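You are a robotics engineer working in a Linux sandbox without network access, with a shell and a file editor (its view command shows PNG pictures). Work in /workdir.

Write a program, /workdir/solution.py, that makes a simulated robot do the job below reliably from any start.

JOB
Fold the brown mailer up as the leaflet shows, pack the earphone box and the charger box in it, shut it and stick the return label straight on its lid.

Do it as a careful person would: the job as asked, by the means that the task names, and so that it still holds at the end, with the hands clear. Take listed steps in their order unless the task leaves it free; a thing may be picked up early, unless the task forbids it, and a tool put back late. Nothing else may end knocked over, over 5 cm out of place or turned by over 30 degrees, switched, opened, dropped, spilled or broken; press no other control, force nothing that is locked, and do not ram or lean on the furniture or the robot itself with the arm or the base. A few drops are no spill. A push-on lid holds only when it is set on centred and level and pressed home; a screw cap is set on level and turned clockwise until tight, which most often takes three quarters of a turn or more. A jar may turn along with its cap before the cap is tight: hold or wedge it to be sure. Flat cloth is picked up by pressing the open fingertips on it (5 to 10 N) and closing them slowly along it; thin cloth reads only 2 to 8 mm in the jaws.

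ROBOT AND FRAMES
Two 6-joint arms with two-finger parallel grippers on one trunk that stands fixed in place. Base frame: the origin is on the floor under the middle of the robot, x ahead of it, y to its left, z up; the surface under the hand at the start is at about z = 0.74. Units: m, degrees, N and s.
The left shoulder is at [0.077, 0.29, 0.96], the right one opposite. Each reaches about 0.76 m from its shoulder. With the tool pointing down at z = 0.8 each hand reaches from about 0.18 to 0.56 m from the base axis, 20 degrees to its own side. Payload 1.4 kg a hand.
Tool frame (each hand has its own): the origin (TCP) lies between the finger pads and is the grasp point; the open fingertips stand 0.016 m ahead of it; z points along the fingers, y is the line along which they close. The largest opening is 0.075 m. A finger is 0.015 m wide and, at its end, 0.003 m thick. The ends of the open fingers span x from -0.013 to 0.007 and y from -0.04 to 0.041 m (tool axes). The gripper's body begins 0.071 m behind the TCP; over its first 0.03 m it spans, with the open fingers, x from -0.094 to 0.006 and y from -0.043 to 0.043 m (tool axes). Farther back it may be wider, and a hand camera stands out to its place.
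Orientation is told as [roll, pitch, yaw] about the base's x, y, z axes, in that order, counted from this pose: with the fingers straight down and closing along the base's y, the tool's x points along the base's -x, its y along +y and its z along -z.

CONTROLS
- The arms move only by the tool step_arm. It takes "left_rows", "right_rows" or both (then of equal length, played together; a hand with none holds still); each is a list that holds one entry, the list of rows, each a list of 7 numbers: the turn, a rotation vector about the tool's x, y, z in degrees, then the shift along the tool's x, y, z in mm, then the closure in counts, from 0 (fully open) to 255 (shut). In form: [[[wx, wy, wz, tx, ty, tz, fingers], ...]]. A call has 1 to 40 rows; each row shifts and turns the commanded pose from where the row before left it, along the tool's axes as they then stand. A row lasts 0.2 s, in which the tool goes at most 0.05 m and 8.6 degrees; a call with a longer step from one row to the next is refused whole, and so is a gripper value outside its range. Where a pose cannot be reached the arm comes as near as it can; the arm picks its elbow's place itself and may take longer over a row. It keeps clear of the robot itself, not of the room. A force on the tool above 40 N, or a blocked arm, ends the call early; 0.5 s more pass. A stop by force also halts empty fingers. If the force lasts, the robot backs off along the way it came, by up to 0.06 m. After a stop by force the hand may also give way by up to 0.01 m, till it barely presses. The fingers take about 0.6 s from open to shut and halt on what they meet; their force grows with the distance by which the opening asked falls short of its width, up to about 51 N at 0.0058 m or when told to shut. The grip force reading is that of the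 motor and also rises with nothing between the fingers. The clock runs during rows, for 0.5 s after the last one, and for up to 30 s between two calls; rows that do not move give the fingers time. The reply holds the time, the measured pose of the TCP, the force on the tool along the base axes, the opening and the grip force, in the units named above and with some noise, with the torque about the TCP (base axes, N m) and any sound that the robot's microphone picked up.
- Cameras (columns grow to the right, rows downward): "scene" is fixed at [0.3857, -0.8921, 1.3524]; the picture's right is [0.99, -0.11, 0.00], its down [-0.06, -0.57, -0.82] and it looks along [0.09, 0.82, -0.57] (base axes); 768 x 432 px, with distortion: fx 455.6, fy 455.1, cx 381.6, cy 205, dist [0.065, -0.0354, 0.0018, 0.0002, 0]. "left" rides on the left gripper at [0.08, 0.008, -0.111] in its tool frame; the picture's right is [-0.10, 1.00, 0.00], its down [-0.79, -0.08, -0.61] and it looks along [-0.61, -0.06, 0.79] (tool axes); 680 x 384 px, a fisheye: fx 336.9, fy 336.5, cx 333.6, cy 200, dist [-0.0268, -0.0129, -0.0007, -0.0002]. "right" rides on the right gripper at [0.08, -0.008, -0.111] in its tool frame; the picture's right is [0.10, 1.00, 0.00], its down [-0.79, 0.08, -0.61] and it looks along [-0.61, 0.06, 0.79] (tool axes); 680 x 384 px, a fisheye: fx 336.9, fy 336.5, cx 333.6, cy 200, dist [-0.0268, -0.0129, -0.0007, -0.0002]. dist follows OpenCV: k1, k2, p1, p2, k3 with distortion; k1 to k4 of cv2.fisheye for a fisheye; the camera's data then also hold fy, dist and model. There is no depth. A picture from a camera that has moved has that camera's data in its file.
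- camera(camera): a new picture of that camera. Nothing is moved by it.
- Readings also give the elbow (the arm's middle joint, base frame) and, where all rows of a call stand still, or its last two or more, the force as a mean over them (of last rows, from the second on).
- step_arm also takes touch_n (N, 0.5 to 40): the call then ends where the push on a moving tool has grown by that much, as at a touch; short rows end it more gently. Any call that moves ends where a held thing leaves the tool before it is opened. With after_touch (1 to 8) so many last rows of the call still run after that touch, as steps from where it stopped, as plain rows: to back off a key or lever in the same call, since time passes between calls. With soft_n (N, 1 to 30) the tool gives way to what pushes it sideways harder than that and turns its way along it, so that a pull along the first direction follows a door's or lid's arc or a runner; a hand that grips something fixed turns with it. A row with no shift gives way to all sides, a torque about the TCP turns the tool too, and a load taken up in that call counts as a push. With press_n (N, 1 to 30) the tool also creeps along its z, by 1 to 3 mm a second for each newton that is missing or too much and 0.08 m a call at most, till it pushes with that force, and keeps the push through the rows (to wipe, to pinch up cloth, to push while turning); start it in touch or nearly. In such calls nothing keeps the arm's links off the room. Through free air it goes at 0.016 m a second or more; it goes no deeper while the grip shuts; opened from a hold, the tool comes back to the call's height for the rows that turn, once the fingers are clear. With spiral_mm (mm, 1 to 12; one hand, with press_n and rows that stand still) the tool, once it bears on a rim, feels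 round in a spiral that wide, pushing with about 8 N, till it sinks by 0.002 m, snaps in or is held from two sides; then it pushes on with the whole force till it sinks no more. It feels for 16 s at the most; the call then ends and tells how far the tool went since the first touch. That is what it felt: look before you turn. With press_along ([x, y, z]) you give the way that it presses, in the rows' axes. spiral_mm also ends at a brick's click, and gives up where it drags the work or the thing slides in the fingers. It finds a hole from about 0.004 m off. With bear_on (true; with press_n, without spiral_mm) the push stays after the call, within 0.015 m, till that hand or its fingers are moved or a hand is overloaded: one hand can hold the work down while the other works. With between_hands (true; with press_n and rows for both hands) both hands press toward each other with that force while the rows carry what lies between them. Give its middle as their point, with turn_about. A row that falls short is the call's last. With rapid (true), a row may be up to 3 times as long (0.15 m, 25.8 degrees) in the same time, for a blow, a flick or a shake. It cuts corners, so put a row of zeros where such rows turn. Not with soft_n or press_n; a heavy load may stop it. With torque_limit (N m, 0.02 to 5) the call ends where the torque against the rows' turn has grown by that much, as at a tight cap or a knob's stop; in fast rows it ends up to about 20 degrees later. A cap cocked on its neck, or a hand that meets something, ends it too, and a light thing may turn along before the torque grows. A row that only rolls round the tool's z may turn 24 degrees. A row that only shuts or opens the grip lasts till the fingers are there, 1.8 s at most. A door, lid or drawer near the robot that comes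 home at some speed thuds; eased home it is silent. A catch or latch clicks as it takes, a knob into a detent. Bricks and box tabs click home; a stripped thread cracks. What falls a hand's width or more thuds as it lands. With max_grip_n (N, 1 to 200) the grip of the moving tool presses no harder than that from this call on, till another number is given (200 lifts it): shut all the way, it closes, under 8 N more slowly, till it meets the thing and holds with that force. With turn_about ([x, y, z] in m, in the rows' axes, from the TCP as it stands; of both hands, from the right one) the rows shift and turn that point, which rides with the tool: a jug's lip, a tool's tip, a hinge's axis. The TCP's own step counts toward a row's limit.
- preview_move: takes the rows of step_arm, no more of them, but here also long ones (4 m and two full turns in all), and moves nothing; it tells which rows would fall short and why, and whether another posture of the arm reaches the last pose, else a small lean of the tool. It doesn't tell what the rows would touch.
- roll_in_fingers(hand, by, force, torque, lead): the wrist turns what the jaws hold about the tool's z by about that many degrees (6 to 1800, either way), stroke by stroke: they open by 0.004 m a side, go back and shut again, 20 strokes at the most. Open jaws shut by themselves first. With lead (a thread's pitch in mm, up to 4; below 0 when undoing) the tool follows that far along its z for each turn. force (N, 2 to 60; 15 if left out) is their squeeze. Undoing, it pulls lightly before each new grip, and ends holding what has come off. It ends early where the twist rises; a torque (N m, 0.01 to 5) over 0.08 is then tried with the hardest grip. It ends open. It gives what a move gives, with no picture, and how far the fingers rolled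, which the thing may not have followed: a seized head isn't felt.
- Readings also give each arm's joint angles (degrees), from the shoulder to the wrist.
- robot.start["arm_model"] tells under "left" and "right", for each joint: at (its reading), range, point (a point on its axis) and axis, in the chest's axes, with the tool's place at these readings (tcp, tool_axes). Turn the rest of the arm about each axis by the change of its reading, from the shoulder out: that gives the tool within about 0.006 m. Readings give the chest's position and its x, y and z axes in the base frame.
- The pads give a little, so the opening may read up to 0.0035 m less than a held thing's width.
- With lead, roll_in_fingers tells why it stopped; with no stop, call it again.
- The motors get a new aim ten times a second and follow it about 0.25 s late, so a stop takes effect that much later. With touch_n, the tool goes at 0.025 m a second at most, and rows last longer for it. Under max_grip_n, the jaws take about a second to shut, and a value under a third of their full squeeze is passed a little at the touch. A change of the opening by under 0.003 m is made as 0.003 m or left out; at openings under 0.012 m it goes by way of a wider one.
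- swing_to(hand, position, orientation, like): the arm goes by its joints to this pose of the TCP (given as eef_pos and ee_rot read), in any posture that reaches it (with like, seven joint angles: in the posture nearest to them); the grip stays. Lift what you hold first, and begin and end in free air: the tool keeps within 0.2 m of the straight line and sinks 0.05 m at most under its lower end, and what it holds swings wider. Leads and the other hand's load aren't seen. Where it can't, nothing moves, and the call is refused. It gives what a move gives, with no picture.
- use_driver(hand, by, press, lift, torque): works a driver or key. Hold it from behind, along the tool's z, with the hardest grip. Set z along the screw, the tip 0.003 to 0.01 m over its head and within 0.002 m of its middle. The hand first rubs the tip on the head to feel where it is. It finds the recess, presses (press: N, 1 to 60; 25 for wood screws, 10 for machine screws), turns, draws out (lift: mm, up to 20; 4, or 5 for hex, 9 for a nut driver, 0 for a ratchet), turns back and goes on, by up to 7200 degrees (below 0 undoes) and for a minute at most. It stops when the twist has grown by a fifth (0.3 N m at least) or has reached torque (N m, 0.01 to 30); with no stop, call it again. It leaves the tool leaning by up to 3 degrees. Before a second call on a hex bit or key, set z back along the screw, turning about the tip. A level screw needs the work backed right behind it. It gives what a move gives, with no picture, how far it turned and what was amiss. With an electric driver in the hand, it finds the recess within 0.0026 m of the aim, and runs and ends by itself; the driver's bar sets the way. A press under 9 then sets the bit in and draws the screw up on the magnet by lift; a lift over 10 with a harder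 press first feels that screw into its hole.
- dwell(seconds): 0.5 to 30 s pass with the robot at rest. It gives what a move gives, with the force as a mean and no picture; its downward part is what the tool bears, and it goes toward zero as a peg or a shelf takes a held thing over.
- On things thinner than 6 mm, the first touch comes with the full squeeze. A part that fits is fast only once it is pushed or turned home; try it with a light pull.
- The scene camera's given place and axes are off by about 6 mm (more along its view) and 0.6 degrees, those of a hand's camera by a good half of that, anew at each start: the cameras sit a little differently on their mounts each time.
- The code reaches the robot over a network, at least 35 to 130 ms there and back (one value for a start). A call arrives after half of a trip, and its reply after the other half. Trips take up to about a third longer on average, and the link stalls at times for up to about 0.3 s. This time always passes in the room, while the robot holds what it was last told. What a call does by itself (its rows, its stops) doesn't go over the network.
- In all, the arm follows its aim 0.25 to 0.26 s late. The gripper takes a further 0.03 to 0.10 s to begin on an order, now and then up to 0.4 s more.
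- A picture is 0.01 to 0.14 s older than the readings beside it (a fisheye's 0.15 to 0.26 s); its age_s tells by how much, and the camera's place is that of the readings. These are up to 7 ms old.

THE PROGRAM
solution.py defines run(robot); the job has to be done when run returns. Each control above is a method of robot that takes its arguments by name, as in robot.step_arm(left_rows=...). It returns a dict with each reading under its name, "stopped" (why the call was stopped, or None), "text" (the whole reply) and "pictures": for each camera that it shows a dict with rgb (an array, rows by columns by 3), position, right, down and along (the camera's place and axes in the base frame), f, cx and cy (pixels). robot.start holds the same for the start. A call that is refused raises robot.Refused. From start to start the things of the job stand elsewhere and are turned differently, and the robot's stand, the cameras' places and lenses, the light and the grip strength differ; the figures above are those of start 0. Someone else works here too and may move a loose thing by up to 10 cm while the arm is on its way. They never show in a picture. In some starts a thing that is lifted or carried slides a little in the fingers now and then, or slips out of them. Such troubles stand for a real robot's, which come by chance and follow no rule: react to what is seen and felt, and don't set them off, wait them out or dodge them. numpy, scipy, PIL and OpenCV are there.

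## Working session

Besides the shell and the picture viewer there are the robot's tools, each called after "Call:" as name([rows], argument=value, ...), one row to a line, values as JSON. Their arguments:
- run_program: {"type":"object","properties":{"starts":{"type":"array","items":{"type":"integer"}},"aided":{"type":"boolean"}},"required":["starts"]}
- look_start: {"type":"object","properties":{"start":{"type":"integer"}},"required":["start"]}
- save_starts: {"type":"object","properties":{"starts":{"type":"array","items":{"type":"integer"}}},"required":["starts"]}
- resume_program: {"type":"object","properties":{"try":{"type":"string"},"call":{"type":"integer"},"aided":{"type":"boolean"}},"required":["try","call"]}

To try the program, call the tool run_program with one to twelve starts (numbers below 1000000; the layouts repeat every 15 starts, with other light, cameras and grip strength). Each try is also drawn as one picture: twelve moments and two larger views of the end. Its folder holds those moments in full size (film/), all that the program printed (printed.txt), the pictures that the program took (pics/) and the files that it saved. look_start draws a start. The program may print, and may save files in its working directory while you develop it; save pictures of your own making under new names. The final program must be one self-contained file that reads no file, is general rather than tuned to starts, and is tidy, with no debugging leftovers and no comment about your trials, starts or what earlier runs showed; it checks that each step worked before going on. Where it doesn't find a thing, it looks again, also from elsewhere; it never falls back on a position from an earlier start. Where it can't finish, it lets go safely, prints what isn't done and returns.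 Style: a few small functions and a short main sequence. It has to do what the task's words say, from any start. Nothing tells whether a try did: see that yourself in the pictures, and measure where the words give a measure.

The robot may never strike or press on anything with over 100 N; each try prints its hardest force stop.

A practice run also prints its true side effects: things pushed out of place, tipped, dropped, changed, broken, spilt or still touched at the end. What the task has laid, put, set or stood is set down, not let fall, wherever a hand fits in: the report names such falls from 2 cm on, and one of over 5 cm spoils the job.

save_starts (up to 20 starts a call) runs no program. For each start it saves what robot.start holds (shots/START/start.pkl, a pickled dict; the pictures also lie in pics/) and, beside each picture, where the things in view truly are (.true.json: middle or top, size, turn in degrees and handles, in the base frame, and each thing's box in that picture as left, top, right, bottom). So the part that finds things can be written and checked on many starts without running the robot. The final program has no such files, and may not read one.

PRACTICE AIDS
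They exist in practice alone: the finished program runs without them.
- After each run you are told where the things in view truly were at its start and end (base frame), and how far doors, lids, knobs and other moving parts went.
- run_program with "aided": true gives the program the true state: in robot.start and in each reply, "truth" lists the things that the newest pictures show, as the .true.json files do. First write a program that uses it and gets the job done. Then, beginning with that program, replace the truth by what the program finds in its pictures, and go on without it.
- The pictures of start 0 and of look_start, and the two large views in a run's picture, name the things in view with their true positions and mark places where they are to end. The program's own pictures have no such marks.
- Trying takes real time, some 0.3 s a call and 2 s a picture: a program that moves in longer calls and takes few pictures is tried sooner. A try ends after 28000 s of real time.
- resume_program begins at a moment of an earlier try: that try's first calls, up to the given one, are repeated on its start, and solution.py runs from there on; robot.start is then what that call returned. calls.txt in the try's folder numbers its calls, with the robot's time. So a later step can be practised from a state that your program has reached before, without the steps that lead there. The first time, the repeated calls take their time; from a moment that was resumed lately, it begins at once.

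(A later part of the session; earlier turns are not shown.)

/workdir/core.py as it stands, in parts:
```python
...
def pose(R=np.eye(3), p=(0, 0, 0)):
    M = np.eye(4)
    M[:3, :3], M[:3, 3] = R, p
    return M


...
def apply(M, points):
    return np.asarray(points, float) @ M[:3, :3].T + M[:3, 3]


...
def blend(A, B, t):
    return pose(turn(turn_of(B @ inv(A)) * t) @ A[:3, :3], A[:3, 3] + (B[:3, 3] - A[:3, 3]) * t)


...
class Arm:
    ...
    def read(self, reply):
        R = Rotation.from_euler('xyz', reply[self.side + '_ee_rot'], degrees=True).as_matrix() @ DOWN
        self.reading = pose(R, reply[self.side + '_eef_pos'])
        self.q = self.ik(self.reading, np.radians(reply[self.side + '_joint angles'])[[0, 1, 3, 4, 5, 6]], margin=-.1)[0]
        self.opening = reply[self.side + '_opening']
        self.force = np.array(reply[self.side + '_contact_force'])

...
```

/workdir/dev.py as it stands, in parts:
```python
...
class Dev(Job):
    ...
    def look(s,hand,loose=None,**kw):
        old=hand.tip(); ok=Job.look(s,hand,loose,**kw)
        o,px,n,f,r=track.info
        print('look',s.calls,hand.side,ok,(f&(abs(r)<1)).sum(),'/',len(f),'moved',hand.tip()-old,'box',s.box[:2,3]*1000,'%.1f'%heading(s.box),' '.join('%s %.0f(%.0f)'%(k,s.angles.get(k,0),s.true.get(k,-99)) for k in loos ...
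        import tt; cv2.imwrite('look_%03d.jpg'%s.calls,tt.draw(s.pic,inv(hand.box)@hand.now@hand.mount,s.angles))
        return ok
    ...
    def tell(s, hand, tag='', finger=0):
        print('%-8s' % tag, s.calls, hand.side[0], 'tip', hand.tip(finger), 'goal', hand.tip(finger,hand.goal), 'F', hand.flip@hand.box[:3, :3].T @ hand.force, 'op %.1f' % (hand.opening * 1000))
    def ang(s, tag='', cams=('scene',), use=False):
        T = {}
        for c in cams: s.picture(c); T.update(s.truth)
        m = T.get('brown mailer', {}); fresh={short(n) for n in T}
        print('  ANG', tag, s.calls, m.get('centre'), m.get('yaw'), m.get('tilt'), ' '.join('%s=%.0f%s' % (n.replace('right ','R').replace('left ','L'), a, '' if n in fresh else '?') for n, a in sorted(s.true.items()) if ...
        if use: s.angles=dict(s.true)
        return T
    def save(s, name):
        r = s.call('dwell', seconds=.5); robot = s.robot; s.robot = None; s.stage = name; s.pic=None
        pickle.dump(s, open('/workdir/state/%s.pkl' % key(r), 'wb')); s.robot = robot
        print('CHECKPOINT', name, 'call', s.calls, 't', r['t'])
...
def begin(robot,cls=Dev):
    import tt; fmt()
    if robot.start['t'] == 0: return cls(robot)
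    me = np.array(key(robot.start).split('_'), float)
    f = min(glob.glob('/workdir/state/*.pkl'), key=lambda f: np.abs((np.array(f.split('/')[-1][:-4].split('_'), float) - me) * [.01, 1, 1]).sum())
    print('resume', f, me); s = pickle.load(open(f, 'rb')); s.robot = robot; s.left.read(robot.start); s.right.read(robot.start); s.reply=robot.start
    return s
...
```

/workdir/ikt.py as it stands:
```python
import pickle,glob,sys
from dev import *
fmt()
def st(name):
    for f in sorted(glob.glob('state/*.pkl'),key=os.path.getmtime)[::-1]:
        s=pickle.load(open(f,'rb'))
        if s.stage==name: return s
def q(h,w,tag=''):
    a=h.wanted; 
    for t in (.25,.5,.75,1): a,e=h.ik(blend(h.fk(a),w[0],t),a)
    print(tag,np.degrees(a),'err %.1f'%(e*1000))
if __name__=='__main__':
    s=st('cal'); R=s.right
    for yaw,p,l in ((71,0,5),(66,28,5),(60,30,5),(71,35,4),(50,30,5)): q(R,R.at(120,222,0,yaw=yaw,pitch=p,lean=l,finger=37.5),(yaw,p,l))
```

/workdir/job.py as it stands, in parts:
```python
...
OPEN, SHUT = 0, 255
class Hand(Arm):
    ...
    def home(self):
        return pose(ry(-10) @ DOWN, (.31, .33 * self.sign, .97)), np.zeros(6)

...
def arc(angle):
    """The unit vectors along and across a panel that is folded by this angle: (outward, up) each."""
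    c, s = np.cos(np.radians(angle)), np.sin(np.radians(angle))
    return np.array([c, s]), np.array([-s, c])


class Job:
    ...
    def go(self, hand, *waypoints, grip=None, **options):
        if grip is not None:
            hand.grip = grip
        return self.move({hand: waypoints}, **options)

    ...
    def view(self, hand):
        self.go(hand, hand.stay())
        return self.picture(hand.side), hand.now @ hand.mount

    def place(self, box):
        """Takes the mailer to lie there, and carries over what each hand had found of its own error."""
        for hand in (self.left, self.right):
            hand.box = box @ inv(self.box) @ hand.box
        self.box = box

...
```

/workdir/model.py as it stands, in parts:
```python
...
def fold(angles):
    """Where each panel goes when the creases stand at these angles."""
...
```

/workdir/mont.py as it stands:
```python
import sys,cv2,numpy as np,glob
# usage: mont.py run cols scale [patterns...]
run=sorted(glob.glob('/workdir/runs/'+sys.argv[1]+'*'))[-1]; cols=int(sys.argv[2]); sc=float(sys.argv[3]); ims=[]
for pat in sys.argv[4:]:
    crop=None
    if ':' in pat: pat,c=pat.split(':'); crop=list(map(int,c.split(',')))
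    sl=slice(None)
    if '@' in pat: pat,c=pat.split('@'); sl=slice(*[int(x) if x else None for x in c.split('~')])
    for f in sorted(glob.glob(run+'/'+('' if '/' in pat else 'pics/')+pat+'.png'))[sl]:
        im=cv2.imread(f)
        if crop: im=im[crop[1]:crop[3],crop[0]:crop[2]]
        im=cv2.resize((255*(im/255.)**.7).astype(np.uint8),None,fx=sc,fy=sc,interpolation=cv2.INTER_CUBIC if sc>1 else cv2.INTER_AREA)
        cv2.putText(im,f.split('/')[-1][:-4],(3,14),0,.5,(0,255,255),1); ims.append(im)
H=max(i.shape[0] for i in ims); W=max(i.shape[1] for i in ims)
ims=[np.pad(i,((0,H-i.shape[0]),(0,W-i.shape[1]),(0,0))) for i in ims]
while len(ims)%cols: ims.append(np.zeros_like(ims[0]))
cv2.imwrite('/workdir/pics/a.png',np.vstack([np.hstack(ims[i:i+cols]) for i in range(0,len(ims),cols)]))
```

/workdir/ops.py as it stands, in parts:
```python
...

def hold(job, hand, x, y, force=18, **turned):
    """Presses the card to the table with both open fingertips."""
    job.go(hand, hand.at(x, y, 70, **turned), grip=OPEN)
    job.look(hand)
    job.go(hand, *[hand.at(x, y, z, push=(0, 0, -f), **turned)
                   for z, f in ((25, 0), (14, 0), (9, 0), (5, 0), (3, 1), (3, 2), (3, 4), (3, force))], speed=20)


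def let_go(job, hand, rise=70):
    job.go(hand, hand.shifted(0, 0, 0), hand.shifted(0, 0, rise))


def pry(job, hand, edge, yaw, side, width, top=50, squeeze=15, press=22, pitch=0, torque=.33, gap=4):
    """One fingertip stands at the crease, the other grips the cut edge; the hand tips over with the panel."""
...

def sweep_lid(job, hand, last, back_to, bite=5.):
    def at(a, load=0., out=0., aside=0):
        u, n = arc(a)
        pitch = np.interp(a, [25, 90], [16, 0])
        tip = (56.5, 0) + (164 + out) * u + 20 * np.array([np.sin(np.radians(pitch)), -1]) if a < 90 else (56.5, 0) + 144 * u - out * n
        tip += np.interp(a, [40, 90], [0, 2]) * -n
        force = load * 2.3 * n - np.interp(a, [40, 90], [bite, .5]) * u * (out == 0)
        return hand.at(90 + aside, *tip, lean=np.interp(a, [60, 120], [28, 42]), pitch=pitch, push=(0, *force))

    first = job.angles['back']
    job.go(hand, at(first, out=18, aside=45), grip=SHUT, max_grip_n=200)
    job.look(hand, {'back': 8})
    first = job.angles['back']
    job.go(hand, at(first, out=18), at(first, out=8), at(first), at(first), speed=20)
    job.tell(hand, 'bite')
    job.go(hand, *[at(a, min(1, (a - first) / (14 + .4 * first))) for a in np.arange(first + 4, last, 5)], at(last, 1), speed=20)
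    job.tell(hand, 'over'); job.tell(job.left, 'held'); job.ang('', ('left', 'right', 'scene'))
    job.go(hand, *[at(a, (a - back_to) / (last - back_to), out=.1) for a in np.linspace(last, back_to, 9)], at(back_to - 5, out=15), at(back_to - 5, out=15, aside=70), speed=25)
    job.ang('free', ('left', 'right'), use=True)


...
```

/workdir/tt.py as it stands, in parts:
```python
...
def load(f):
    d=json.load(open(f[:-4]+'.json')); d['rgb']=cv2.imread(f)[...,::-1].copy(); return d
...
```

View /workdir/pics/a.png

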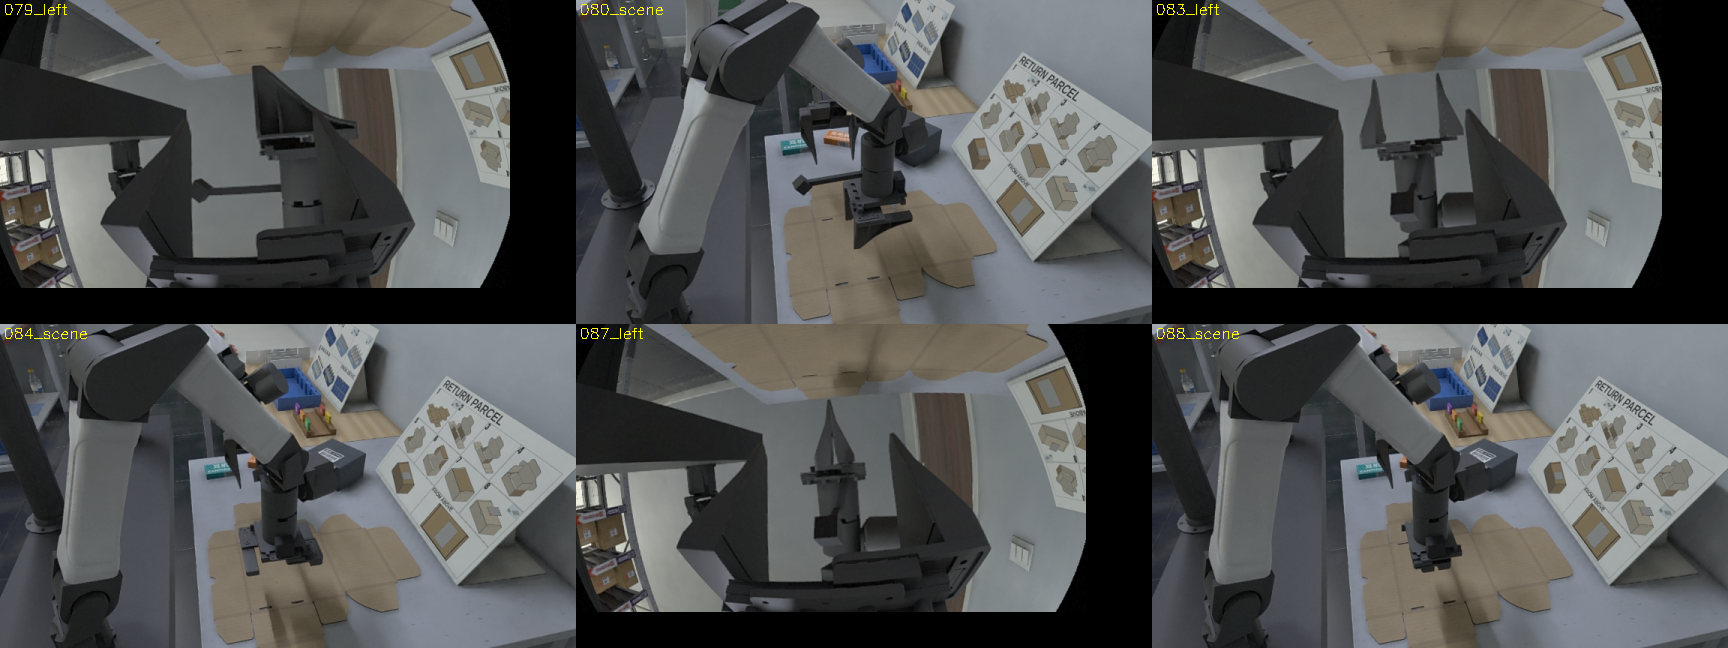

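View /workdir/pics/b.png

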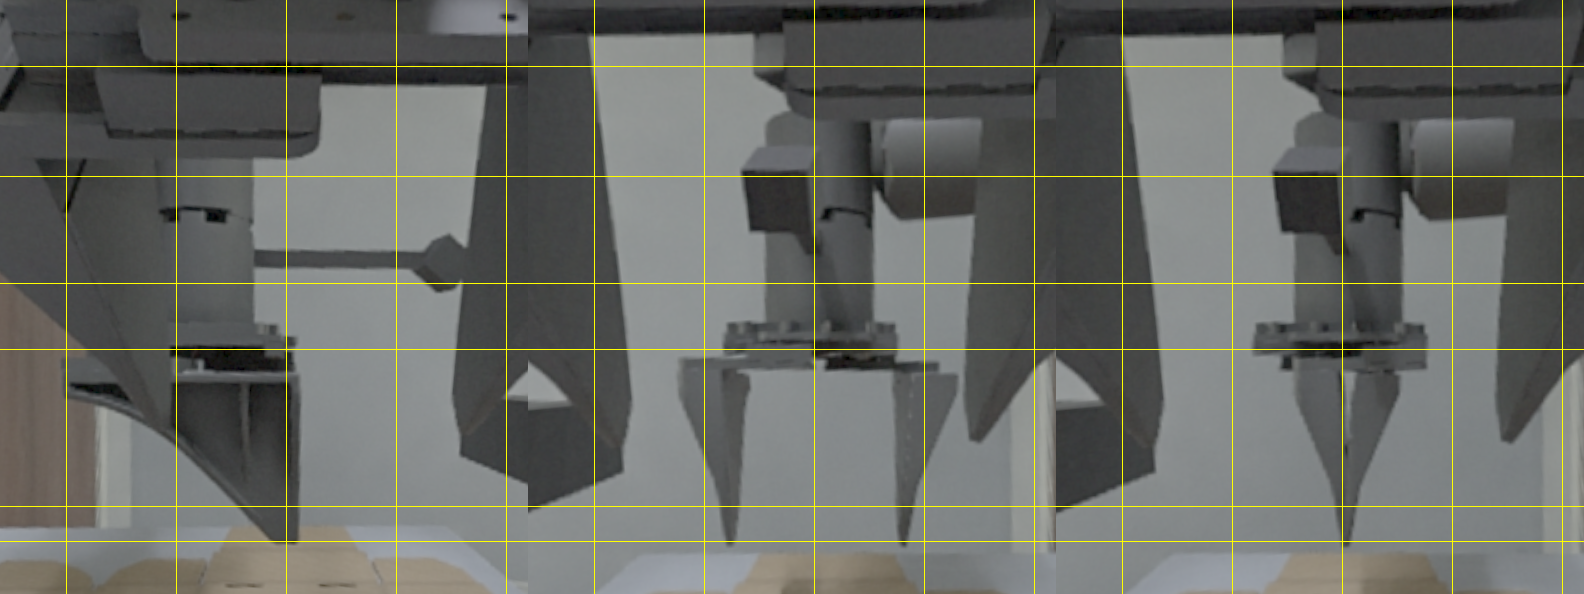

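```bash
cd /workdir && cat > clear.py <<'E'
# offline clearance model of the hand against the mailer (dev only)
from ikt import *
from scipy.spatial import cKDTree
def cloud(op):
    P=[]
    for z in np.arange(16,-67.1,-3):
        x0=np.interp(-z,[-16,10,31,45,50],[-6,-30,-50,-75,-100]); t=np.interp(-z,[-16,10,31,50],[3,8,16,24])
        for x in np.linspace(x0,6.5,int((6.5-x0)/4)+2):
            tt=t*np.interp(x,[x0,max(x0+1,-20)],[min(1,6/t) if z>-48 else 1,1])
            for s in (-1,1): P+=[(x,s*(op/2),z),(x,s*(op/2+tt/2),z),(x,s*(op/2+tt),z)]
    for x in np.arange(-94,7,5):
        for y in np.arange(-42,43,6): P+=[(x,y,-67),(x,y,-84)]
    for z in np.arange(-84,-200,-6):
        for a in np.arange(0,6.28,.2): P.append((-44+30*np.cos(a),30*np.sin(a),z))
    for x in range(-15,62,4): P+=[(x,y,z) for y in (-8,8) for z in(-107,-115)]
    for a in np.arange(0,6.28,.4): P+=[(72+15*np.cos(a),y,-111+15*np.sin(a)) for y in (-20,-7,7,20)]
    return np.array(P)*MM
def sdist(P,outline):
    o=np.array(outline,float); a,b=o,np.roll(o,-1,0); d=b-a; q=P[:,None,:2]-a
    t=((q*d).sum(2)/((d*d).sum(1)+1e-9)).clip(0,1); e=np.linalg.norm(q-t[...,None]*d,axis=2).min(1)
    c=((a[:,1]>P[:,1:2])!=(b[:,1]>P[:,1:2]))&(P[:,:1]<a[:,0]+(P[:,1:2]-a[:,1])*d[:,0]/(d[:,1]+1e-9))
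    e[c.sum(1)%2==1]=0
    return np.hypot(e,P[:,2]-1.5)-1.5
def clearance(h,w,angles,op=0,limit=8,skip=(),other=None):
    C=cloud(op); W=apply(inv(h.box)@w[0],C); out=[]
    for n,M in fold(angles).items():
        if n in skip: continue
        d=sdist(apply(inv(M),W)/MM,PANELS[n][3]); i=d.argmin()
        if d[i]<limit:
            j=np.where(d<max(d[i],0)+.5)[0]; j=j[C[j,2].argmin()]
            out.append('%s %.0f@z%.0f[t%.0f,%.0f]'%(n.replace('right ','R').replace('left ','L'),d[i],W[j,2]/MM,C[j,0]/MM,C[j,2]/MM))
    far=C[:,2]<-.03
    if W[far,2].min()<.012: out.append('TABLE %.0f'%(W[far,2].min()/MM))
    if other is not None:
        d=cKDTree(apply(other[0][0],cloud(other[1]))).query(apply(w[0],C))[0].min()/MM
        if d<40: out.append('HAND %.0f'%d)
    a=h.q
    for t in (.25,.5,.75,1): a,e=h.ik(blend(h.fk(h.q),w[0],t),a,h.offset,.04)
    return ('q%s '%np.degrees(a).round().astype(int))+('SHORT %.0f '%(e*1000) if e>3e-4 else '')+'; '.join(out)
def fresh(xc=.385,yc=-.13,yaw=-90):
    class Rb: start=pickle.load(open('shots/8/start.pkl','rb'))
    s=Job(Rb); s.place(pose(rz(yaw),(xc,yc,TABLE))); return s,s.left,s.right
E
cat > t1.py <<'E'
from clear import *
s,L,R=fresh(.346,-.119)
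def at(hand,a,out=0.):
    u, n = arc(a)
    pitch = np.interp(a, [25, 90], [16, 0])
    tip = (56.5, 0) + (164 + out) * u + 20 * np.array([np.sin(np.radians(pitch)), -1]) if a < 90 else (56.5, 0) + 144 * u - out * n
    tip += np.interp(a, [40, 90], [0, 2]) * -n
    return hand.at(90, *tip, lean=np.interp(a, [60, 120], [28, 42]), pitch=pitch)
for a in (15,40,60,80,100,130,160): print(a,clearance(R,at(R,a),{'back':a}))
for w in (L.at(-10,-20,3,pitch=22),L.at(30,-20,3,pitch=35),L.at(30,-10,3,yaw=40,pitch=40),L.at(60,0,3,yaw=60,pitch=42)):
  for a in (90,100,110,120): print(a,clearance(L,w,{'back':a},75,skip=['base']))
E
python3 t1.py
```

```text
15 q[ 0 60 66 36 63  9] Rwing -1@z45[t6,-11]
40 q[ 0 50 69 47 63  7] Rwing -1@z107[t6,-11]
60 q[ 0 42 74 55 62  4] Rwing -1@z143[t6,-8]
80 q[-1 35 84 59 57  0] lid 6@z146[t6,13]; Rwing 0@z161[t6,-8]
100 q[-3 27 99 57 53 -4] lid 4@z144[t6,16]; Rwing -0@z143[t6,13]
130 q[ -6  19 121  45  48  -8] lid 4@z114[t6,16]; Rwing -1@z113[t6,13]
160 q[ -7  22 136  28  48  -9] lid 4@z53[t6,16]; Rwing -1@z51[t3,13]
90 q[ 60  59  67  43 109  58] lid 1@z104[t-100,-50]
100 q[ 60  59  67  43 109  58] lid -1@z116[t-89,-67]
110 q[ 60  59  67  43 109  58] lid -1@z169[t-70,-132]; flap -1@z225[t-72,-192]
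120 q[ 60  59  67  43 109  58] lid -1@z152[t-39,-126]; flap -1@z205[t-33,-186]
90 q[ 62  47  93  22 121  58] 
100 q[ 62  47  93  22 121  58] lid 5@z118[t-100,-50]; Lwing 5@z118[t-100,-50]
110 q[ 62  47  93  22 121  58] lid -1@z143[t-94,-84]; Lwing -1@z124[t-88,-65]
120 q[ 62  47  93  22 121  58] lid -1@z153[t-70,-114]; flap -1@z205[t-74,-174]; Lwing -1@z110[t-64,-65]
90 q[ 57  40 113 -11 101  14] lid -1@z129[t-100,-59]
100 q[ 57  40 113 -11 101  14] lid -1@z131[t-94,-67]; Lwing 7@z113[t-68,-65]
110 q[ 57  40 113 -11 101  14] back 5@z64[t-42,-23]; lid -1@z144[t-94,-84]; Lwing -1@z101[t-49,-65]
120 q[ 57  40 113 -11 101  14] back -1@z61[t-33,-26]; lid -1@z149[t-51,-126]; flap -1@z205[t-74,-180]; Lwing -1@z149[t-51,-126]
90 q[ 50  37 121 -19  83  -8] lid -1@z134[t-100,-65]; Lwing -1@z121[t-80,-65]
100 q[ 50  37 121 -19  83  -8] back 1@z68[t-40,-29]; lid -1@z145[t-94,-84]; Lback ear 2@z66[t-28,-38]; Lwing -1@z135[t-79,-84]
110 q[ 50  37 121 -19  83  -8] back -1@z65[t-29,-35]; lid -1@z145[t-94,-84]; Lback ear -1@z60[t-5,-50]; Lwing -1@z150[t-62,-120]
120 q[ 50  37 121 -19  83  -8] back -1@z57[t-21,-32]; lid -1@z138[t-71,-96]; flap 4@z154[t-68,-120]; Lback ear -1@z58[t-5,-47]; Lwing -1@z133[t-23,-132]
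```

```bash
cd /workdir && python3 - <<'E'
s=open('ops.py').read()
a=s.index('def sweep_lid')
s=s[:a]+'''def sweep_lid(job, hand, first, last, bite):
    """Drags the lid's chain up by the rear edge of a wing, then pushes it over from behind."""
    def at(a, load=0., out=0., aside=0):
        u, n = arc(a)
        pitch = np.interp(a, [25, 90], [16, 0])
        x, r = np.interp(a, [90, 115], [90, 45]), np.interp(a, [90, 115], [144, 105])
        tip = (56.5, 0) + (164 + out) * u + 20 * np.array([np.sin(np.radians(pitch)), -1]) if a < 90 else (56.5, 0) + r * u - out * n
        tip += np.interp(a, [40, 90], [0, 2]) * -n
        force = load * np.interp(a, [30, 160], [2.3, 5]) * n - np.interp(a, [40, 90], [bite, .5]) * u * (out == 0)
        return hand.at(x + aside, *tip, lean=np.interp(a, [60, 120], [28, 38]), pitch=pitch, push=(0, *force))

    job.go(hand, at(first, out=18, aside=45), at(first, out=18), at(first, out=8), at(first), at(first), speed=20, grip=SHUT, max_grip_n=200)
    job.tell(hand, 'bite')
    for lo,hi in ((first+4,last),) if last<100 else ((first+4,100),(105,130),(135,last)):
        job.go(hand, *[at(a, min(1, (a - first) / (14 + .4 * first))) for a in np.arange(lo, hi, 5)], at(hi, 1), speed=20)
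        _, y, z = hand.tip(); print(hi, np.degrees(np.arctan2(z, y - 56.5)))
        job.tell(hand, 'over'); job.tell(job.left, 'held'); job.ang('', ('left', 'right', 'scene'))
    aim = last
    for _ in range(3 * (last > 100)):
        _, y, z = hand.tip()
        short = last - np.degrees(np.arctan2(z, y - 56.5))
        if short < 1:
            break
        aim += short
        job.go(hand, at(aim, 1)); job.tell(hand, 'more')
    job.ang('', ('left', 'right', 'scene'))
    rest = .585 * (last - 14)
    job.go(hand, *[at(a, (a - rest) / (last - rest), out=.1) for a in np.linspace(last, rest, 9)], at(rest - 5, out=15), at(rest - 5, out=15, aside=70), speed=25)
    job.ang('free', ('left', 'right', 'scene'), use=True)


def fold_back_wall(job):
    L, R = job.left, job.right
    job.go(L, L.home())
    pry(job, R, (111, 120.5), 90, 1, 64, top=52)
    assert job.angles['back'] > 4
    job.go(R, R.at(170, 100, 110), R.at(150, 220, 60, lean=28, pitch=15), grip=SHUT, max_grip_n=200)
    hold(job, L, 10, -10, pitch=28, force=20, look=False)
    job.look(R, {'back': 8})
    sweep_lid(job, R, job.angles['back'], 88, 5)
    assert job.angles['back'] > 30
    let_go(job, L)
    job.save('half')


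def finish_back_wall(job):
    L, R = job.left, job.right
    hold(job, L, 205, 0, 26, yaw=90, pitch=35)
    sweep_lid(job, R, 38, 158, 2.5)
    let_go(job, L)
    for h in (L, R):
        job.go(h, h.at(150, -40, 110, 75, 30))
        job.look(h, {'back': 10, 'lid': 5})
    job.save('back')
'''
s=s.replace("force=18, **turned):","force=18, look=True, **turned):").replace("    job.look(hand)\n    job.go(hand, *[hand.at(x, y, z","    if look: job.look(hand)\n    job.go(hand, *[hand.at(x, y, z")
open('ops.py','w').write(s)
E
cat > solution.py <<'E'
import sys; sys.path.insert(0,'/workdir')
from dev import *
from ops import *
def run(robot):
    s=begin(robot); fold_back_wall(s); finish_back_wall(s)
E
```

```text
(no output)
```

Call:
resume_program(try="runs/032_start8", call=63, aided=true)

```text
start 8: the program ran to its end; ended at 154 s after 69 calls; force stops 0; side effects: none; picture: runs/033_start8/film.png
truly, at the start (base frame, m): brown mailer middle [0.346, -0.119, 0.741], turned -91.0 degrees; earphone box middle [0.285, 0.273, 0.749], turned 2.0 degrees; brown mailer inside top [0.35, -0.119, 0.743], turned -91.0 degrees; charger box middle [0.406, 0.283, 0.75], turned -30.0 degrees; return label middle [0.547, 0.166, 0.815], turned -59.0 degrees; brown mailer left inner wall middle [0.348, 0.081, 0.741], turned to 0.0 degrees (shut 90.0, open 0.0); brown mailer front wall middle [0.256, -0.118, 0.741], turned to 0.0 degrees (shut 90.0, open 0.0); brown mailer left wall top middle [0.348, 0.045, 0.741], turned to 0.0 degrees (shut 90.0, open 0.0); brown mailer left front ear middle [0.259, -0.003, 0.741], turned to -0.0 degrees (shut 90.0, open 0.0); brown mailer left outer wall middle [0.347, 0.008, 0.741], turned to -0.0 degrees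 (shut 90.0, open 0.0); brown mailer right front ear middle [0.257, -0.233, 0.741], turned to -0.0 degrees (shut 90.0, open 0.0); label feeder middle [0.582, 0.187, 0.777], turned -59.0 degrees; brown mailer right outer wall middle [0.345, -0.246, 0.741], turned to -0.0 degrees (shut 90.0, open 0.0); brown mailer back wall middle [0.436, -0.12, 0.741], turned to -0.0 degrees (shut 90.0, open 0.0); brown mailer left back ear middle [0.436, -0.005, 0.741], turned to 0.0 degrees (shut 90.0, open 0.0); brown mailer right wall top middle [0.345, -0.283, 0.741], turned to 0.0 degrees (shut 90.0, open 0.0)
truly, at the end (base frame, m): brown mailer middle [0.345, -0.116, 0.742], turned -93.0 degrees; earphone box middle [0.285, 0.273, 0.749], turned 2.0 degrees; brown mailer inside top [0.349, -0.116, 0.743], turned -93.0 degrees; charger box middle [0.406, 0.283, 0.75], turned -30.0 degrees; return label middle [0.547, 0.166, 0.815], turned -59.0 degrees; brown mailer left lid wing middle [0.404, -0.012, 0.861], turned to -0.0 degrees (shut 90.0, open 0.0); brown mailer right lid wing middle [0.394, -0.225, 0.861], turned to 1.4 degrees (shut 90.0, open 0.0); brown mailer left wall top middle [0.353, 0.048, 0.742], turned to -0.4 degrees (shut 90.0, open 0.0); brown mailer right wall top middle [0.338, -0.28, 0.742], turned to 0.2 degrees (shut 90.0, open 0.0); brown mailer left outer wall middle [0.351, 0.011, 0.742], turned to 0.0 degrees (shut 90.0, open 0.0); brown mailer right outer wall middle [0.34, -0.243, 0.742], turned to 0.0 degrees (shut 90.0, open 0.0); brown mailer left inner wall middle [0.354, 0.084, 0.742], turned to 0.4 degrees (shut 90.0, open 0.0); brown mailer right inner wall middle [0.337, -0.316, 0.742], turned to 0.0 degrees (shut 90.0, open 0.0);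 brown mailer left front ear middle [0.262, 0.003, 0.742], turned to 0.0 degrees (shut 90.0, open 0.0); brown mailer right front ear middle [0.252, -0.227, 0.742], turned to 0.4 degrees (shut 90.0, open 0.0); brown mailer left back ear middle [0.413, -0.004, 0.773], turned to -1.4 degrees (shut 90.0, open 0.0)
truly, parts that move: brown mailer left inner wall turns from 90 (shut) to 0 (open) degrees: 0 at the start, 0 to 0.5 on the way, 0.4 at the end; brown mailer front wall turns from 90 (shut) to 0 (open) degrees: 0 at the start, 0 to 0.2 on the way, 0.2 at the end; brown mailer left wall top turns from 90 (shut) to 0 (open) degrees: 0 at the start, -0.4 to 0 on the way, -0.4 at the end; brown mailer left front ear turns from 90 (shut) to 0 (open) degrees: -0 at the start, -0 to -0 on the way, 0 at the end; brown mailer left outer wall turns from 90 (shut) to 0 (open) degrees: -0 at the start, -0 to 0.3 on the way, 0 at the end; brown mailer right front ear turns from 90 (shut) to 0 (open) degrees: -0 at the start, -0 to 0.4 on the way, 0.4 at the end; brown mailer right outer wall turns from 90 (shut) to 0 (open) degrees: -0 at the start, -0 to 0.3 on the way, 0 at the end; brown mailer back wall turns from 90 (shut) to 0 (open) degrees: -0 at the start, -0 to 143 on the way, 143 at the end
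9 -1.4  6.2] op 74.8
edge     73 r tip [110.4 118.6  -1.7] goal [111.  120.    0.2] F [ 2.3 -5.4 22.3] op 63.2
edge     74 r tip [110.8 118.2  -1.5] goal [111.  118.9   0.3] F [ 1.3 -3.2 22.2] op 60.9
edge     75 r tip [112.1  93.1  43.7] goal [110.8  98.8  48.9] F [ 0.8 -4.2 24.6] op 59.8
  ANG top 76 [0.344, -0.117, 0.742] -91.0 0 back=48 Rback ear=4
  ANG set 80 [0.349, -0.116, 0.758] -92.0 16 back=16
look 85 right True 69 / 114 moved [-6.2  2.2  0.9] box [ 353.8 -116.2] -90.8 back 15(16)
bite     86 r tip [ 90.5 215.8  22.9] goal [ 90.  220.2  23.4] F [-0.4  7.2  0.8] op 0.0
88 92.61179339689902
over     87 r tip [ 90.9  50.1 141.3] goal [ 90.   64.5 143.9] F [-0.1  3.5 -0.6] op 0.0
held     87 l tip [ 11.5 -15.2   0.5] goal [ 10.1 -10.1   3. ] F [ 2.9 -0.3 21.9] op 74.8
  ANG  90 [0.346, -0.116, 0.741] -92.0 0 back=88 lid=8 Rwing=4
  ANG  93 [0.346, -0.116, 0.741] -92.0 0 back=88 lid=8 Rwing=4
  ANG free 97 [0.346, -0.116, 0.741] -92.0 0 back=37 lid=8? Rwing=1
CHECKPOINT half call 99 t 119.3
look 102 left True 189 / 355 moved [-4.4 -5.6  0.7] box [ 354.5 -114.9] -91.7 
bite     104 r tip [ 91.1 191.7  77.4] goal [ 90.  190.2  81. ] F [0.3 5.1 1.2] op 0.0
100 106.4162936855517
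over     105 r tip [ 75.   20.1 123.6] goal [ 72.   36.2 126.9] F [0.3 2.8 0.5] op 0.0
held     105 l tip [211.4  -8.   -4.3] goal [205.   0.   3.] F [ 0.7 -0.9 26.9] op 74.8
  ANG  108 [0.346, -0.116, 0.741] -93.0 0 back=104 lid=5 Rwing=2
130 136.0844463630294
over     109 r tip [ 48.5 -23.   76.5] goal [45.  -9.3 81.8] F [0.9 3.1 0.9] op 0.0
held     109 l tip [211.4  -8.   -4.3] goal [205.   0.   3.] F [ 1.2 -0.  26.9] op 74.8
  ANG  112 [0.346, -0.116, 0.741] -93.0 0 back=135 lid=6 Rwing=2
158 155.65106718278807
over     113 r tip [ 48.  -36.6  42.1] goal [ 45.  -40.   41.2] F [3.  1.9 7.6] op 0.0
held     113 l tip [211.4  -8.   -4.3] goal [205.   0.   3.] F [ 0.4 -1.1 27.2] op 74.8
  ANG  116 [0.345, -0.116, 0.741] -93.0 0 back=141 Lback ear=-9 lid=47 Rback ear=-9 Rwing=1
more     117 r tip [ 48.  -37.2  37.3] goal [ 45.  -41.6  37.2] F [2.2 0.9 8.2] op 0.0
  ANG  120 [0.345, -0.116, 0.741] -93.0 0 back=143 Lback ear=-13 lid=52 Rback ear=-13 Rwing=1
  ANG free 124 [0.345, -0.116, 0.742] -93.0 0 back=143? Lback ear=-1 lid=24 Rback ear=-1 Rwing=1
look 128 left True 87 / 271 moved [ 1.4  1.8 -0.5] box [ 354.3 -114.4] -91.9 back 150(143) lid 25(24)
look 131 right True 61 / 274 moved [3.5 2.3 0.5] box [ 354. -114.] -92.1 back 152(143) lid 26(24)
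CHECKPOINT back call 132 t 154.1
```

```bash
cd /workdir && python3 mont.py 033 3 0.8 '*@-8~-2'; python3 - <<'E'
import cv2,numpy as np,glob
fs=sorted(glob.glob('/workdir/runs/033_start8/look*'))[-2:]
a=cv2.imread('/workdir/pics/a.png'); b=np.hstack([cv2.imread(f) for f in fs]); b=np.pad(b,((0,0),(0,a.shape[1]-b.shape[1]),(0,0)))
cv2.imwrite('/workdir/pics/a.png',np.vstack([a,b]))
E
```

```text
(no output)
```

View /workdir/pics/a.png

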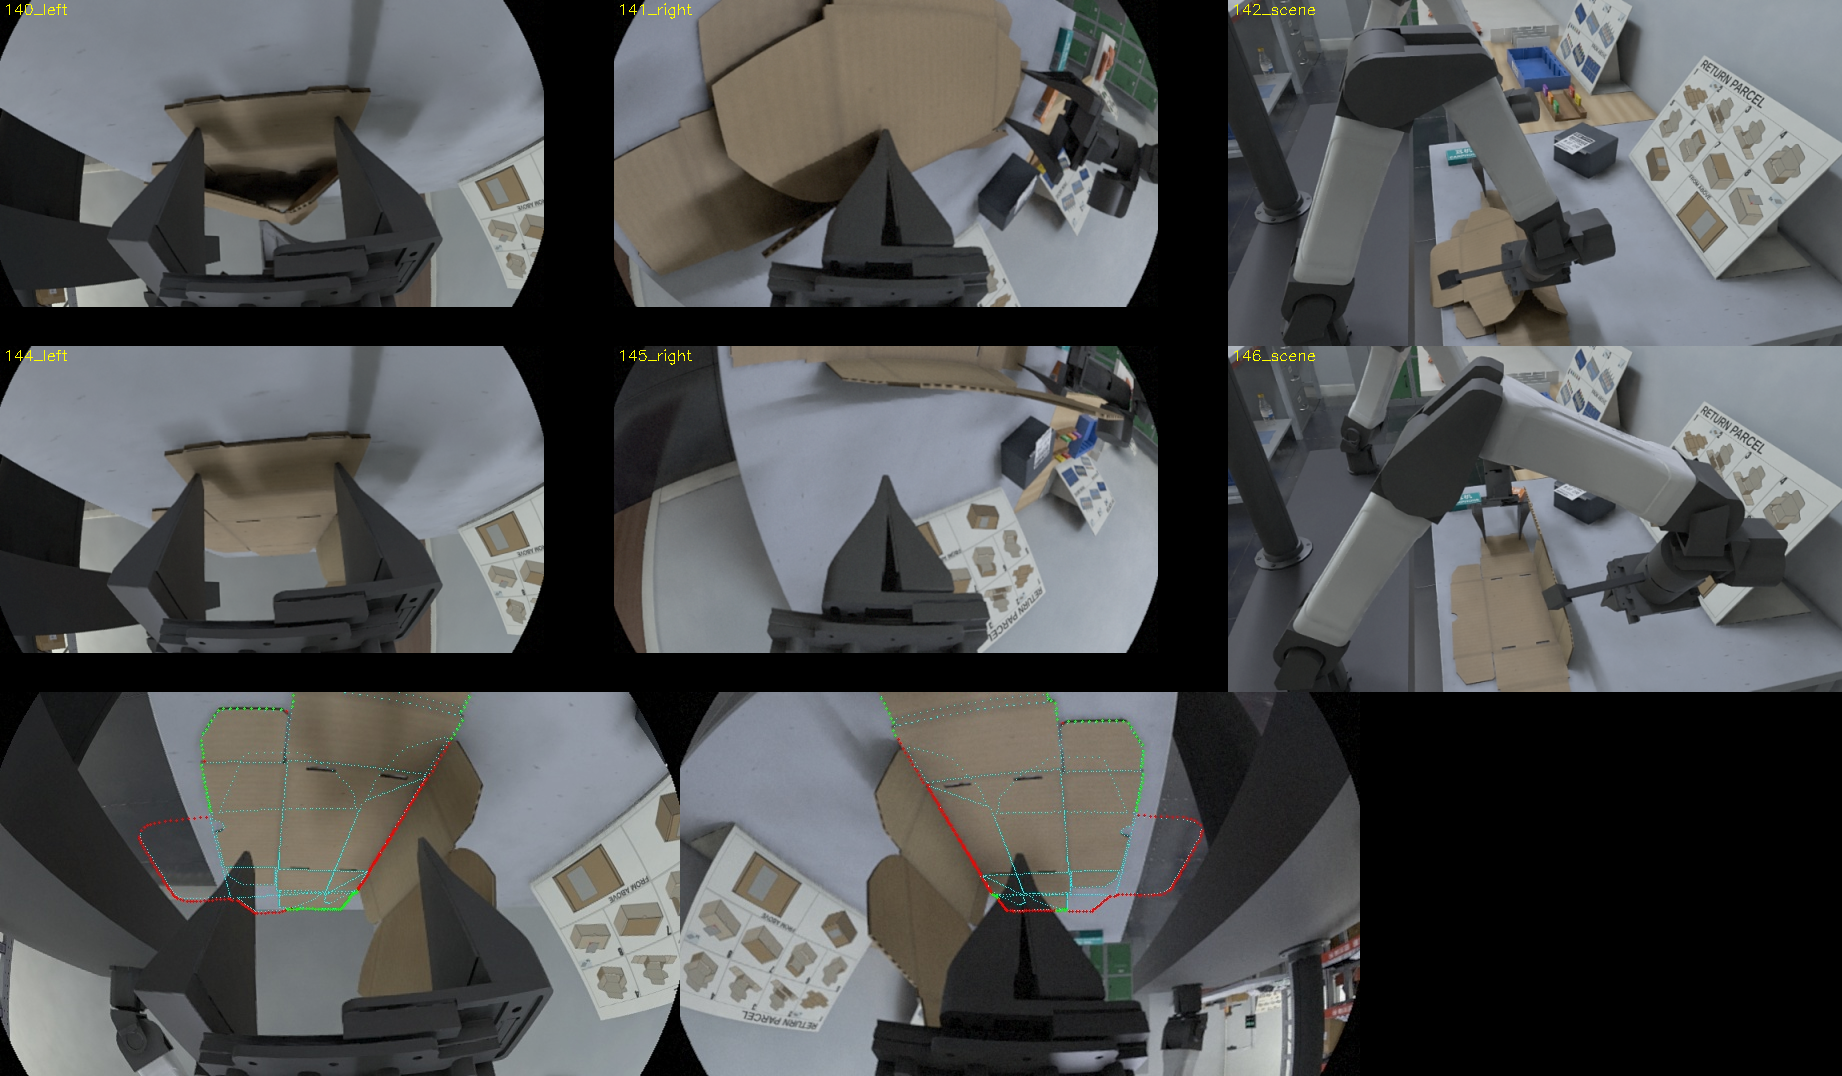

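```bash
cd /workdir && python3 - <<'E'
s=open('ops.py').read()
a=s.index('def sweep_lid'); b=s.index('def fold_back_wall')
s=s[:a]+'''def set_by(angle):
    """Where a crease comes to rest after it was folded to this angle."""
    return .585 * (angle - 14)


def overfold(job, hand, at, angle_now, last):
    """Presses harder and harder on a wall, till it lies over the base at that angle."""
    force = 0
    for _ in range(7):
        short = last - angle_now(force)
        print('overfold', force, last - short, hand.tip()); job.ang('', ('left', 'right', 'scene'))
        if short < 1.5 or force >= 24:
            break
        force = min(24, force + .4 * short + 1)
        job.go(hand, at(force), at(force))
    return last - short


def sweep_lid(job, hand, first, last, bite):
    """Drags the lid's chain up by the rear edge of a wing, then pushes it over from behind."""
    def at(a, load=0., out=0., aside=0, down=0):
        u, n = arc(a)
        pitch = np.interp(a, [25, 90], [16, 0])
        x, r = np.interp(a, [90, 115], [90, 45]), np.interp(a, [90, 110, 130], [144, 105, 57])
        tip = (56.5, 1.5) + (164 + out) * u + 20 * np.array([np.sin(np.radians(pitch)), -1]) if a < 90 else (56.5, 1.5) + r * u - out * n
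        tip += np.interp(a, [40, 90], [0, 2]) * -n
        force = load * .26 / (r * MM) * n - np.interp(a, [40, 90], [bite, .5]) * u * (out == 0) - (0, down)
        return hand.at(x + aside, *tip, lean=np.interp(a, [60, 120, 140], [28, 38, 25]), pitch=pitch, push=(0, *force))

    def angle_now(force):
        _, y, z = hand.tip()
        return np.degrees(np.arctan2(z - 3 + .2 * force, y - 56.5))

    job.go(hand, at(first, out=18, aside=45), at(first, out=18), at(first, out=8), at(first), at(first), speed=20, grip=SHUT, max_grip_n=200)
    job.tell(hand, 'bite')
    job.go(hand, *[at(a, min(1, (a - first) / (14 + .4 * first))) for a in np.arange(first + 4, last, 5)], at(last, 1), speed=20)
    job.tell(hand, 'over'); job.tell(job.left, 'held')
    if last > 100:
        last = overfold(job, hand, lambda force: at(last, 1, down=force), angle_now, last)
    rest = job.angles['back'] = set_by(last)
    job.go(hand, *[at(a, (a - rest) / (last - rest), out=.1) for a in np.linspace(last, rest, 9)], at(rest - 5, out=15), at(rest - 5, out=15, aside=70), speed=25)


'''+s[b:]
s=s.replace("job.look(h, {'back': 10, 'lid': 5})","job.look(h, {'back': 10, 'lid': 5}); job.ang()")
open('ops.py','w').write(s)
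s=open('dev.py').read()
s=s.replace("if use: s.angles=dict(s.true)","if use: s.angles.update({n:a for n,a in s.true.items() if n in fresh})")
s=s.replace("' '.join('%s %.0f(%.0f)'%(k,s.angles.get(k,0),s.true.get(k,-99)) for k in loose or {})","' '.join('%s %.0f(%.0f%s)'%(k,s.angles.get(k,0),s.true.get(k,-99),'' if k in map(short,s.truth) else '?') for k in loose or {})")
s=s.replace("for n, a in sorted(s.true.items()) if abs(a) > 1))","for n, a in sorted(s.true.items()) if abs(a) > 2.5))")
open('dev.py','w').write(s)
E
cat > solution.py <<'E'
import sys; sys.path.insert(0,'/workdir')
from dev import *
from ops import *
def run(robot):
    s=begin(robot); finish_back_wall(s)
E
```

```text
(no output)
```

Call:
resume_program(try="runs/033_start8", call=99, aided=true)

```text
start 8: the program ran to its end; ended at 158 s after 36 calls; force stops 0; side effects: none; picture: runs/034_start8/film.png
truly, at the start (base frame, m): brown mailer middle [0.346, -0.119, 0.741], turned -91.0 degrees; earphone box middle [0.285, 0.273, 0.749], turned 2.0 degrees; brown mailer inside top [0.35, -0.119, 0.743], turned -91.0 degrees; charger box middle [0.406, 0.283, 0.75], turned -30.0 degrees; return label middle [0.547, 0.166, 0.815], turned -59.0 degrees; brown mailer left inner wall middle [0.348, 0.081, 0.741], turned to 0.0 degrees (shut 90.0, open 0.0); brown mailer front wall middle [0.256, -0.118, 0.741], turned to 0.0 degrees (shut 90.0, open 0.0); brown mailer left wall top middle [0.348, 0.045, 0.741], turned to 0.0 degrees (shut 90.0, open 0.0); brown mailer left front ear middle [0.259, -0.003, 0.741], turned to -0.0 degrees (shut 90.0, open 0.0); brown mailer left outer wall middle [0.347, 0.008, 0.741], turned to -0.0 degrees (shut 90.0, open 0.0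); brown mailer right front ear middle [0.257, -0.233, 0.741], turned to -0.0 degrees (shut 90.0, open 0.0); label feeder middle [0.582, 0.187, 0.777], turned -59.0 degrees; brown mailer right outer wall middle [0.345, -0.246, 0.741], turned to -0.0 degrees (shut 90.0, open 0.0); brown mailer back wall middle [0.436, -0.12, 0.741], turned to -0.0 degrees (shut 90.0, open 0.0); brown mailer left back ear middle [0.436, -0.005, 0.741], turned to 0.0 degrees (shut 90.0, open 0.0); brown mailer right wall top middle [0.345, -0.283, 0.741], turned to 0.0 degrees (shut 90.0, open 0.0)
truly, at the end (base frame, m): brown mailer middle [0.345, -0.116, 0.742], turned -93.0 degrees; earphone box middle [0.285, 0.273, 0.749], turned 2.0 degrees; brown mailer inside top [0.349, -0.116, 0.743], turned -93.0 degrees; charger box middle [0.406, 0.283, 0.75], turned -30.0 degrees; return label middle [0.547, 0.166, 0.815], turned -59.0 degrees; brown mailer right lid wing middle [0.387, -0.225, 0.863], turned to 1.4 degrees (shut 90.0, open 0.0); brown mailer left lid wing middle [0.397, -0.012, 0.863], turned to -0.0 degrees (shut 90.0, open 0.0); brown mailer left wall top middle [0.353, 0.048, 0.742], turned to -0.4 degrees (shut 90.0, open 0.0); brown mailer right wall top middle [0.338, -0.28, 0.742], turned to 0.2 degrees (shut 90.0, open 0.0); brown mailer left outer wall middle [0.351, 0.011, 0.742], turned to 0.0 degrees (shut 90.0, open 0.0); brown mailer right outer wall middle [0.339, -0.243, 0.742], turned to 0.0 degrees (shut 90.0, open 0.0); brown mailer left inner wall middle [0.354, 0.084, 0.742], turned to 0.4 degrees (shut 90.0, open 0.0); brown mailer right inner wall middle [0.336, -0.316, 0.742], turned to 0.1 degrees (shut 90.0, open 0.0); brown mailer left front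 ear middle [0.262, 0.003, 0.742], turned to 0.0 degrees (shut 90.0, open 0.0); brown mailer right front ear middle [0.251, -0.227, 0.742], turned to 0.4 degrees (shut 90.0, open 0.0); brown mailer left back ear middle [0.42, -0.01, 0.775], turned to -37.5 degrees (shut 90.0, open 0.0)
truly, parts that move: brown mailer left inner wall turns from 90 (shut) to 0 (open) degrees: 0 at the start, 0 to 0.4 on the way, 0.4 at the end; brown mailer front wall turns from 90 (shut) to 0 (open) degrees: 0 at the start, 0 to 0.2 on the way, 0.2 at the end; brown mailer left wall top turns from 90 (shut) to 0 (open) degrees: 0 at the start, -0.4 to 0 on the way, -0.4 at the end; brown mailer left front ear turns from 90 (shut) to 0 (open) degrees: -0 at the start, -0 to -0 on the way, 0 at the end; brown mailer left outer wall turns from 90 (shut) to 0 (open) degrees: -0 at the start, -0 to 0.3 on the way, 0 at the end; brown mailer right front ear turns from 90 (shut) to 0 (open) degrees: -0 at the start, -0 to 0.4 on the way, 0.4 at the end; brown mailer right outer wall turns from 90 (shut) to 0 (open) degrees: -0 at the start, -0 to 0.3 on the way, 0 at the end; brown mailer back wall turns from 90 (shut) to 0 (open) degrees: -0 at the start, -0 to 161.8 on the way, 161.8 at the end
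resume /workdir/state/119.3_0.3350_-0.2891.pkl [119.3   0.3  -0.3]
look 102 left True 187 / 354 moved [-4.2 -5.4  0.5] box [ 354.5 -114.9] -91.7 
bite     104 r tip [ 90.8 190.7  82. ] goal [ 90.  190.2  82.5] F [-0.2  5.3  1.7] op 0.0
over     105 r tip [47.7  2.8 42.7] goal [45.   4.4 24.7] F [ 5.   0.5 16.9] op 0.0
held     105 l tip [211.7  -8.1  -4.2] goal [205.   0.   3.] F [-1.  -1.9 25.4] op 74.8
overfold 0 143.550017673192 [47.7  2.8 42.7]
  ANG  108 [0.345, -0.116, 0.741] -93.0 0 back=143 Lback ear=-13 Rback ear=-13
overfold 6.7799929307232 146.91076508783345 [47.8 -0.1 38.5]
  ANG  112 [0.345, -0.116, 0.741] -93.0 0 back=148 Lback ear=-23 Rback ear=-23
overfold 12.215686895589819 149.6581521054145 [48.1 -2.  34.8]
  ANG  116 [0.345, -0.116, 0.741] -93.0 0 back=151 Lback ear=-32 Rback ear=-32
overfold 16.552426053424018 153.18346979507942 [48.6 -4.8 30.7]
  ANG  120 [0.345, -0.116, 0.741] -93.0 0 back=155 Lback ear=-47 Rback ear=-47
overfold 19.47903813539225 159.34048781183597 [48.4 -7.4 23.2]
  ANG  124 [0.345, -0.116, 0.741] -93.0 0 back=162 Lback ear=-47? Rback ear=-71
look 129 left True 172 / 287 moved [ 1.5  2.2 -0.5] box [ 354.4 -114.4] -91.9 back 93(162?) lid 3(2)
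  ANG  130 [0.345, -0.116, 0.742] -93.0 0 back=162? Lback ear=-38 Rback ear=-38
look 133 right True 145 / 296 moved [3.3 3.3 0.1] box [ 354.  -114.1] -92.3 back 94(162?) lid 1(2?)
  ANG  134 [0.345, -0.116, 0.742] -93.0 0 back=162? Lback ear=-38 Rback ear=-38?
CHECKPOINT back call 135 t 157.6
```

```bash
cd /workdir
cat > t1.py <<'E'
from clear import *
s,L,R=fresh(.385,-.13)
def at(hand,a):
    u, n = arc(a)
    roll=22
    tip = (56.5, 1.5) + 68*u + 15*np.array([-np.sin(np.radians(roll-14)),-1]) if a<80 else (56.5,1.5)+ 55*u-1.5*n
    return hand.at(35,-tip[0],tip[1],yaw=90,pitch=25,roll=roll,finger=3)
H=R.at(0,29,3,yaw=90,pitch=33)
for a in (20,40,60,79,80,100,120,135,147):
    print(a,L.tip(0,at(L,a)[0]),clearance(L,at(L,a),{'back':84,'front':a},other=(H,24)),'|',clearance(R,H,{'back':84,'front':a},24,skip=['base']))
E
python3 t1.py
```

```text
20 [  35.  -121.1    8.6] q[ 70  37 114  -3 100 -28] front 0@z23[t6,1] | q[ 18  36 112  21  59 -69] back -1@z68[t6,-62]; lid -1@z142[t-94,-84]
40 [  35.  -109.3   29.1] q[ 68  34 113   1  99 -29] front 0@z44[t6,1] | q[ 18  36 112  21  59 -69] back -1@z68[t6,-62]; lid -1@z142[t-94,-84]
60 [ 35.  -91.2  44.3] q[ 66  33 110   5  98 -31] front -0@z59[t6,1] | q[ 18  36 112  21  59 -69] back -1@z68[t6,-62]; lid -1@z142[t-94,-84]
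79 [ 35.  -70.2  52.1] q[ 63  34 107   7  96 -34] front -1@z67[t6,1] | q[ 18  36 112  21  59 -69] back -1@z68[t6,-62]; lid -1@z142[t-94,-84]
80 [ 35.  -70.3  54.3] q[ 63  34 107   7  96 -34] front -0@z66[t6,4] | q[ 18  36 112  21  59 -69] back -1@z68[t6,-62]; lid -1@z142[t-94,-84]
100 [ 35.  -51.2  54.8] q[ 61  35 104   8  95 -36] front 0@z56[t6,16]; HAND 36 | q[ 18  36 112  21  59 -69] back -1@z68[t6,-62]; lid -1@z142[t-94,-84]
120 [ 35.  -33.1  48.8] q[ 59  37 102   8  94 -38] front 0@z50[t6,16]; HAND 18 | q[ 18  36 112  21  59 -69] back -1@z68[t6,-62]; lid -1@z142[t-94,-84]
135 [ 35.  -21.5  40.3] q[ 57  40 100   8  93 -39] front 0@z41[t6,16]; HAND 5 | q[ 18  36 112  21  59 -69] front 5@z53[t6,-44]; back -1@z68[t6,-62]; lid -1@z142[t-94,-84]
147 [ 35.  -14.   31.6] q[ 56  41  99   7  93 -39] front 0@z32[t6,16]; HAND 1 | q[ 18  36 112  21  59 -69] front 2@z41[t6,-29]; back -1@z68[t6,-62]; lid -1@z142[t-94,-84]
```

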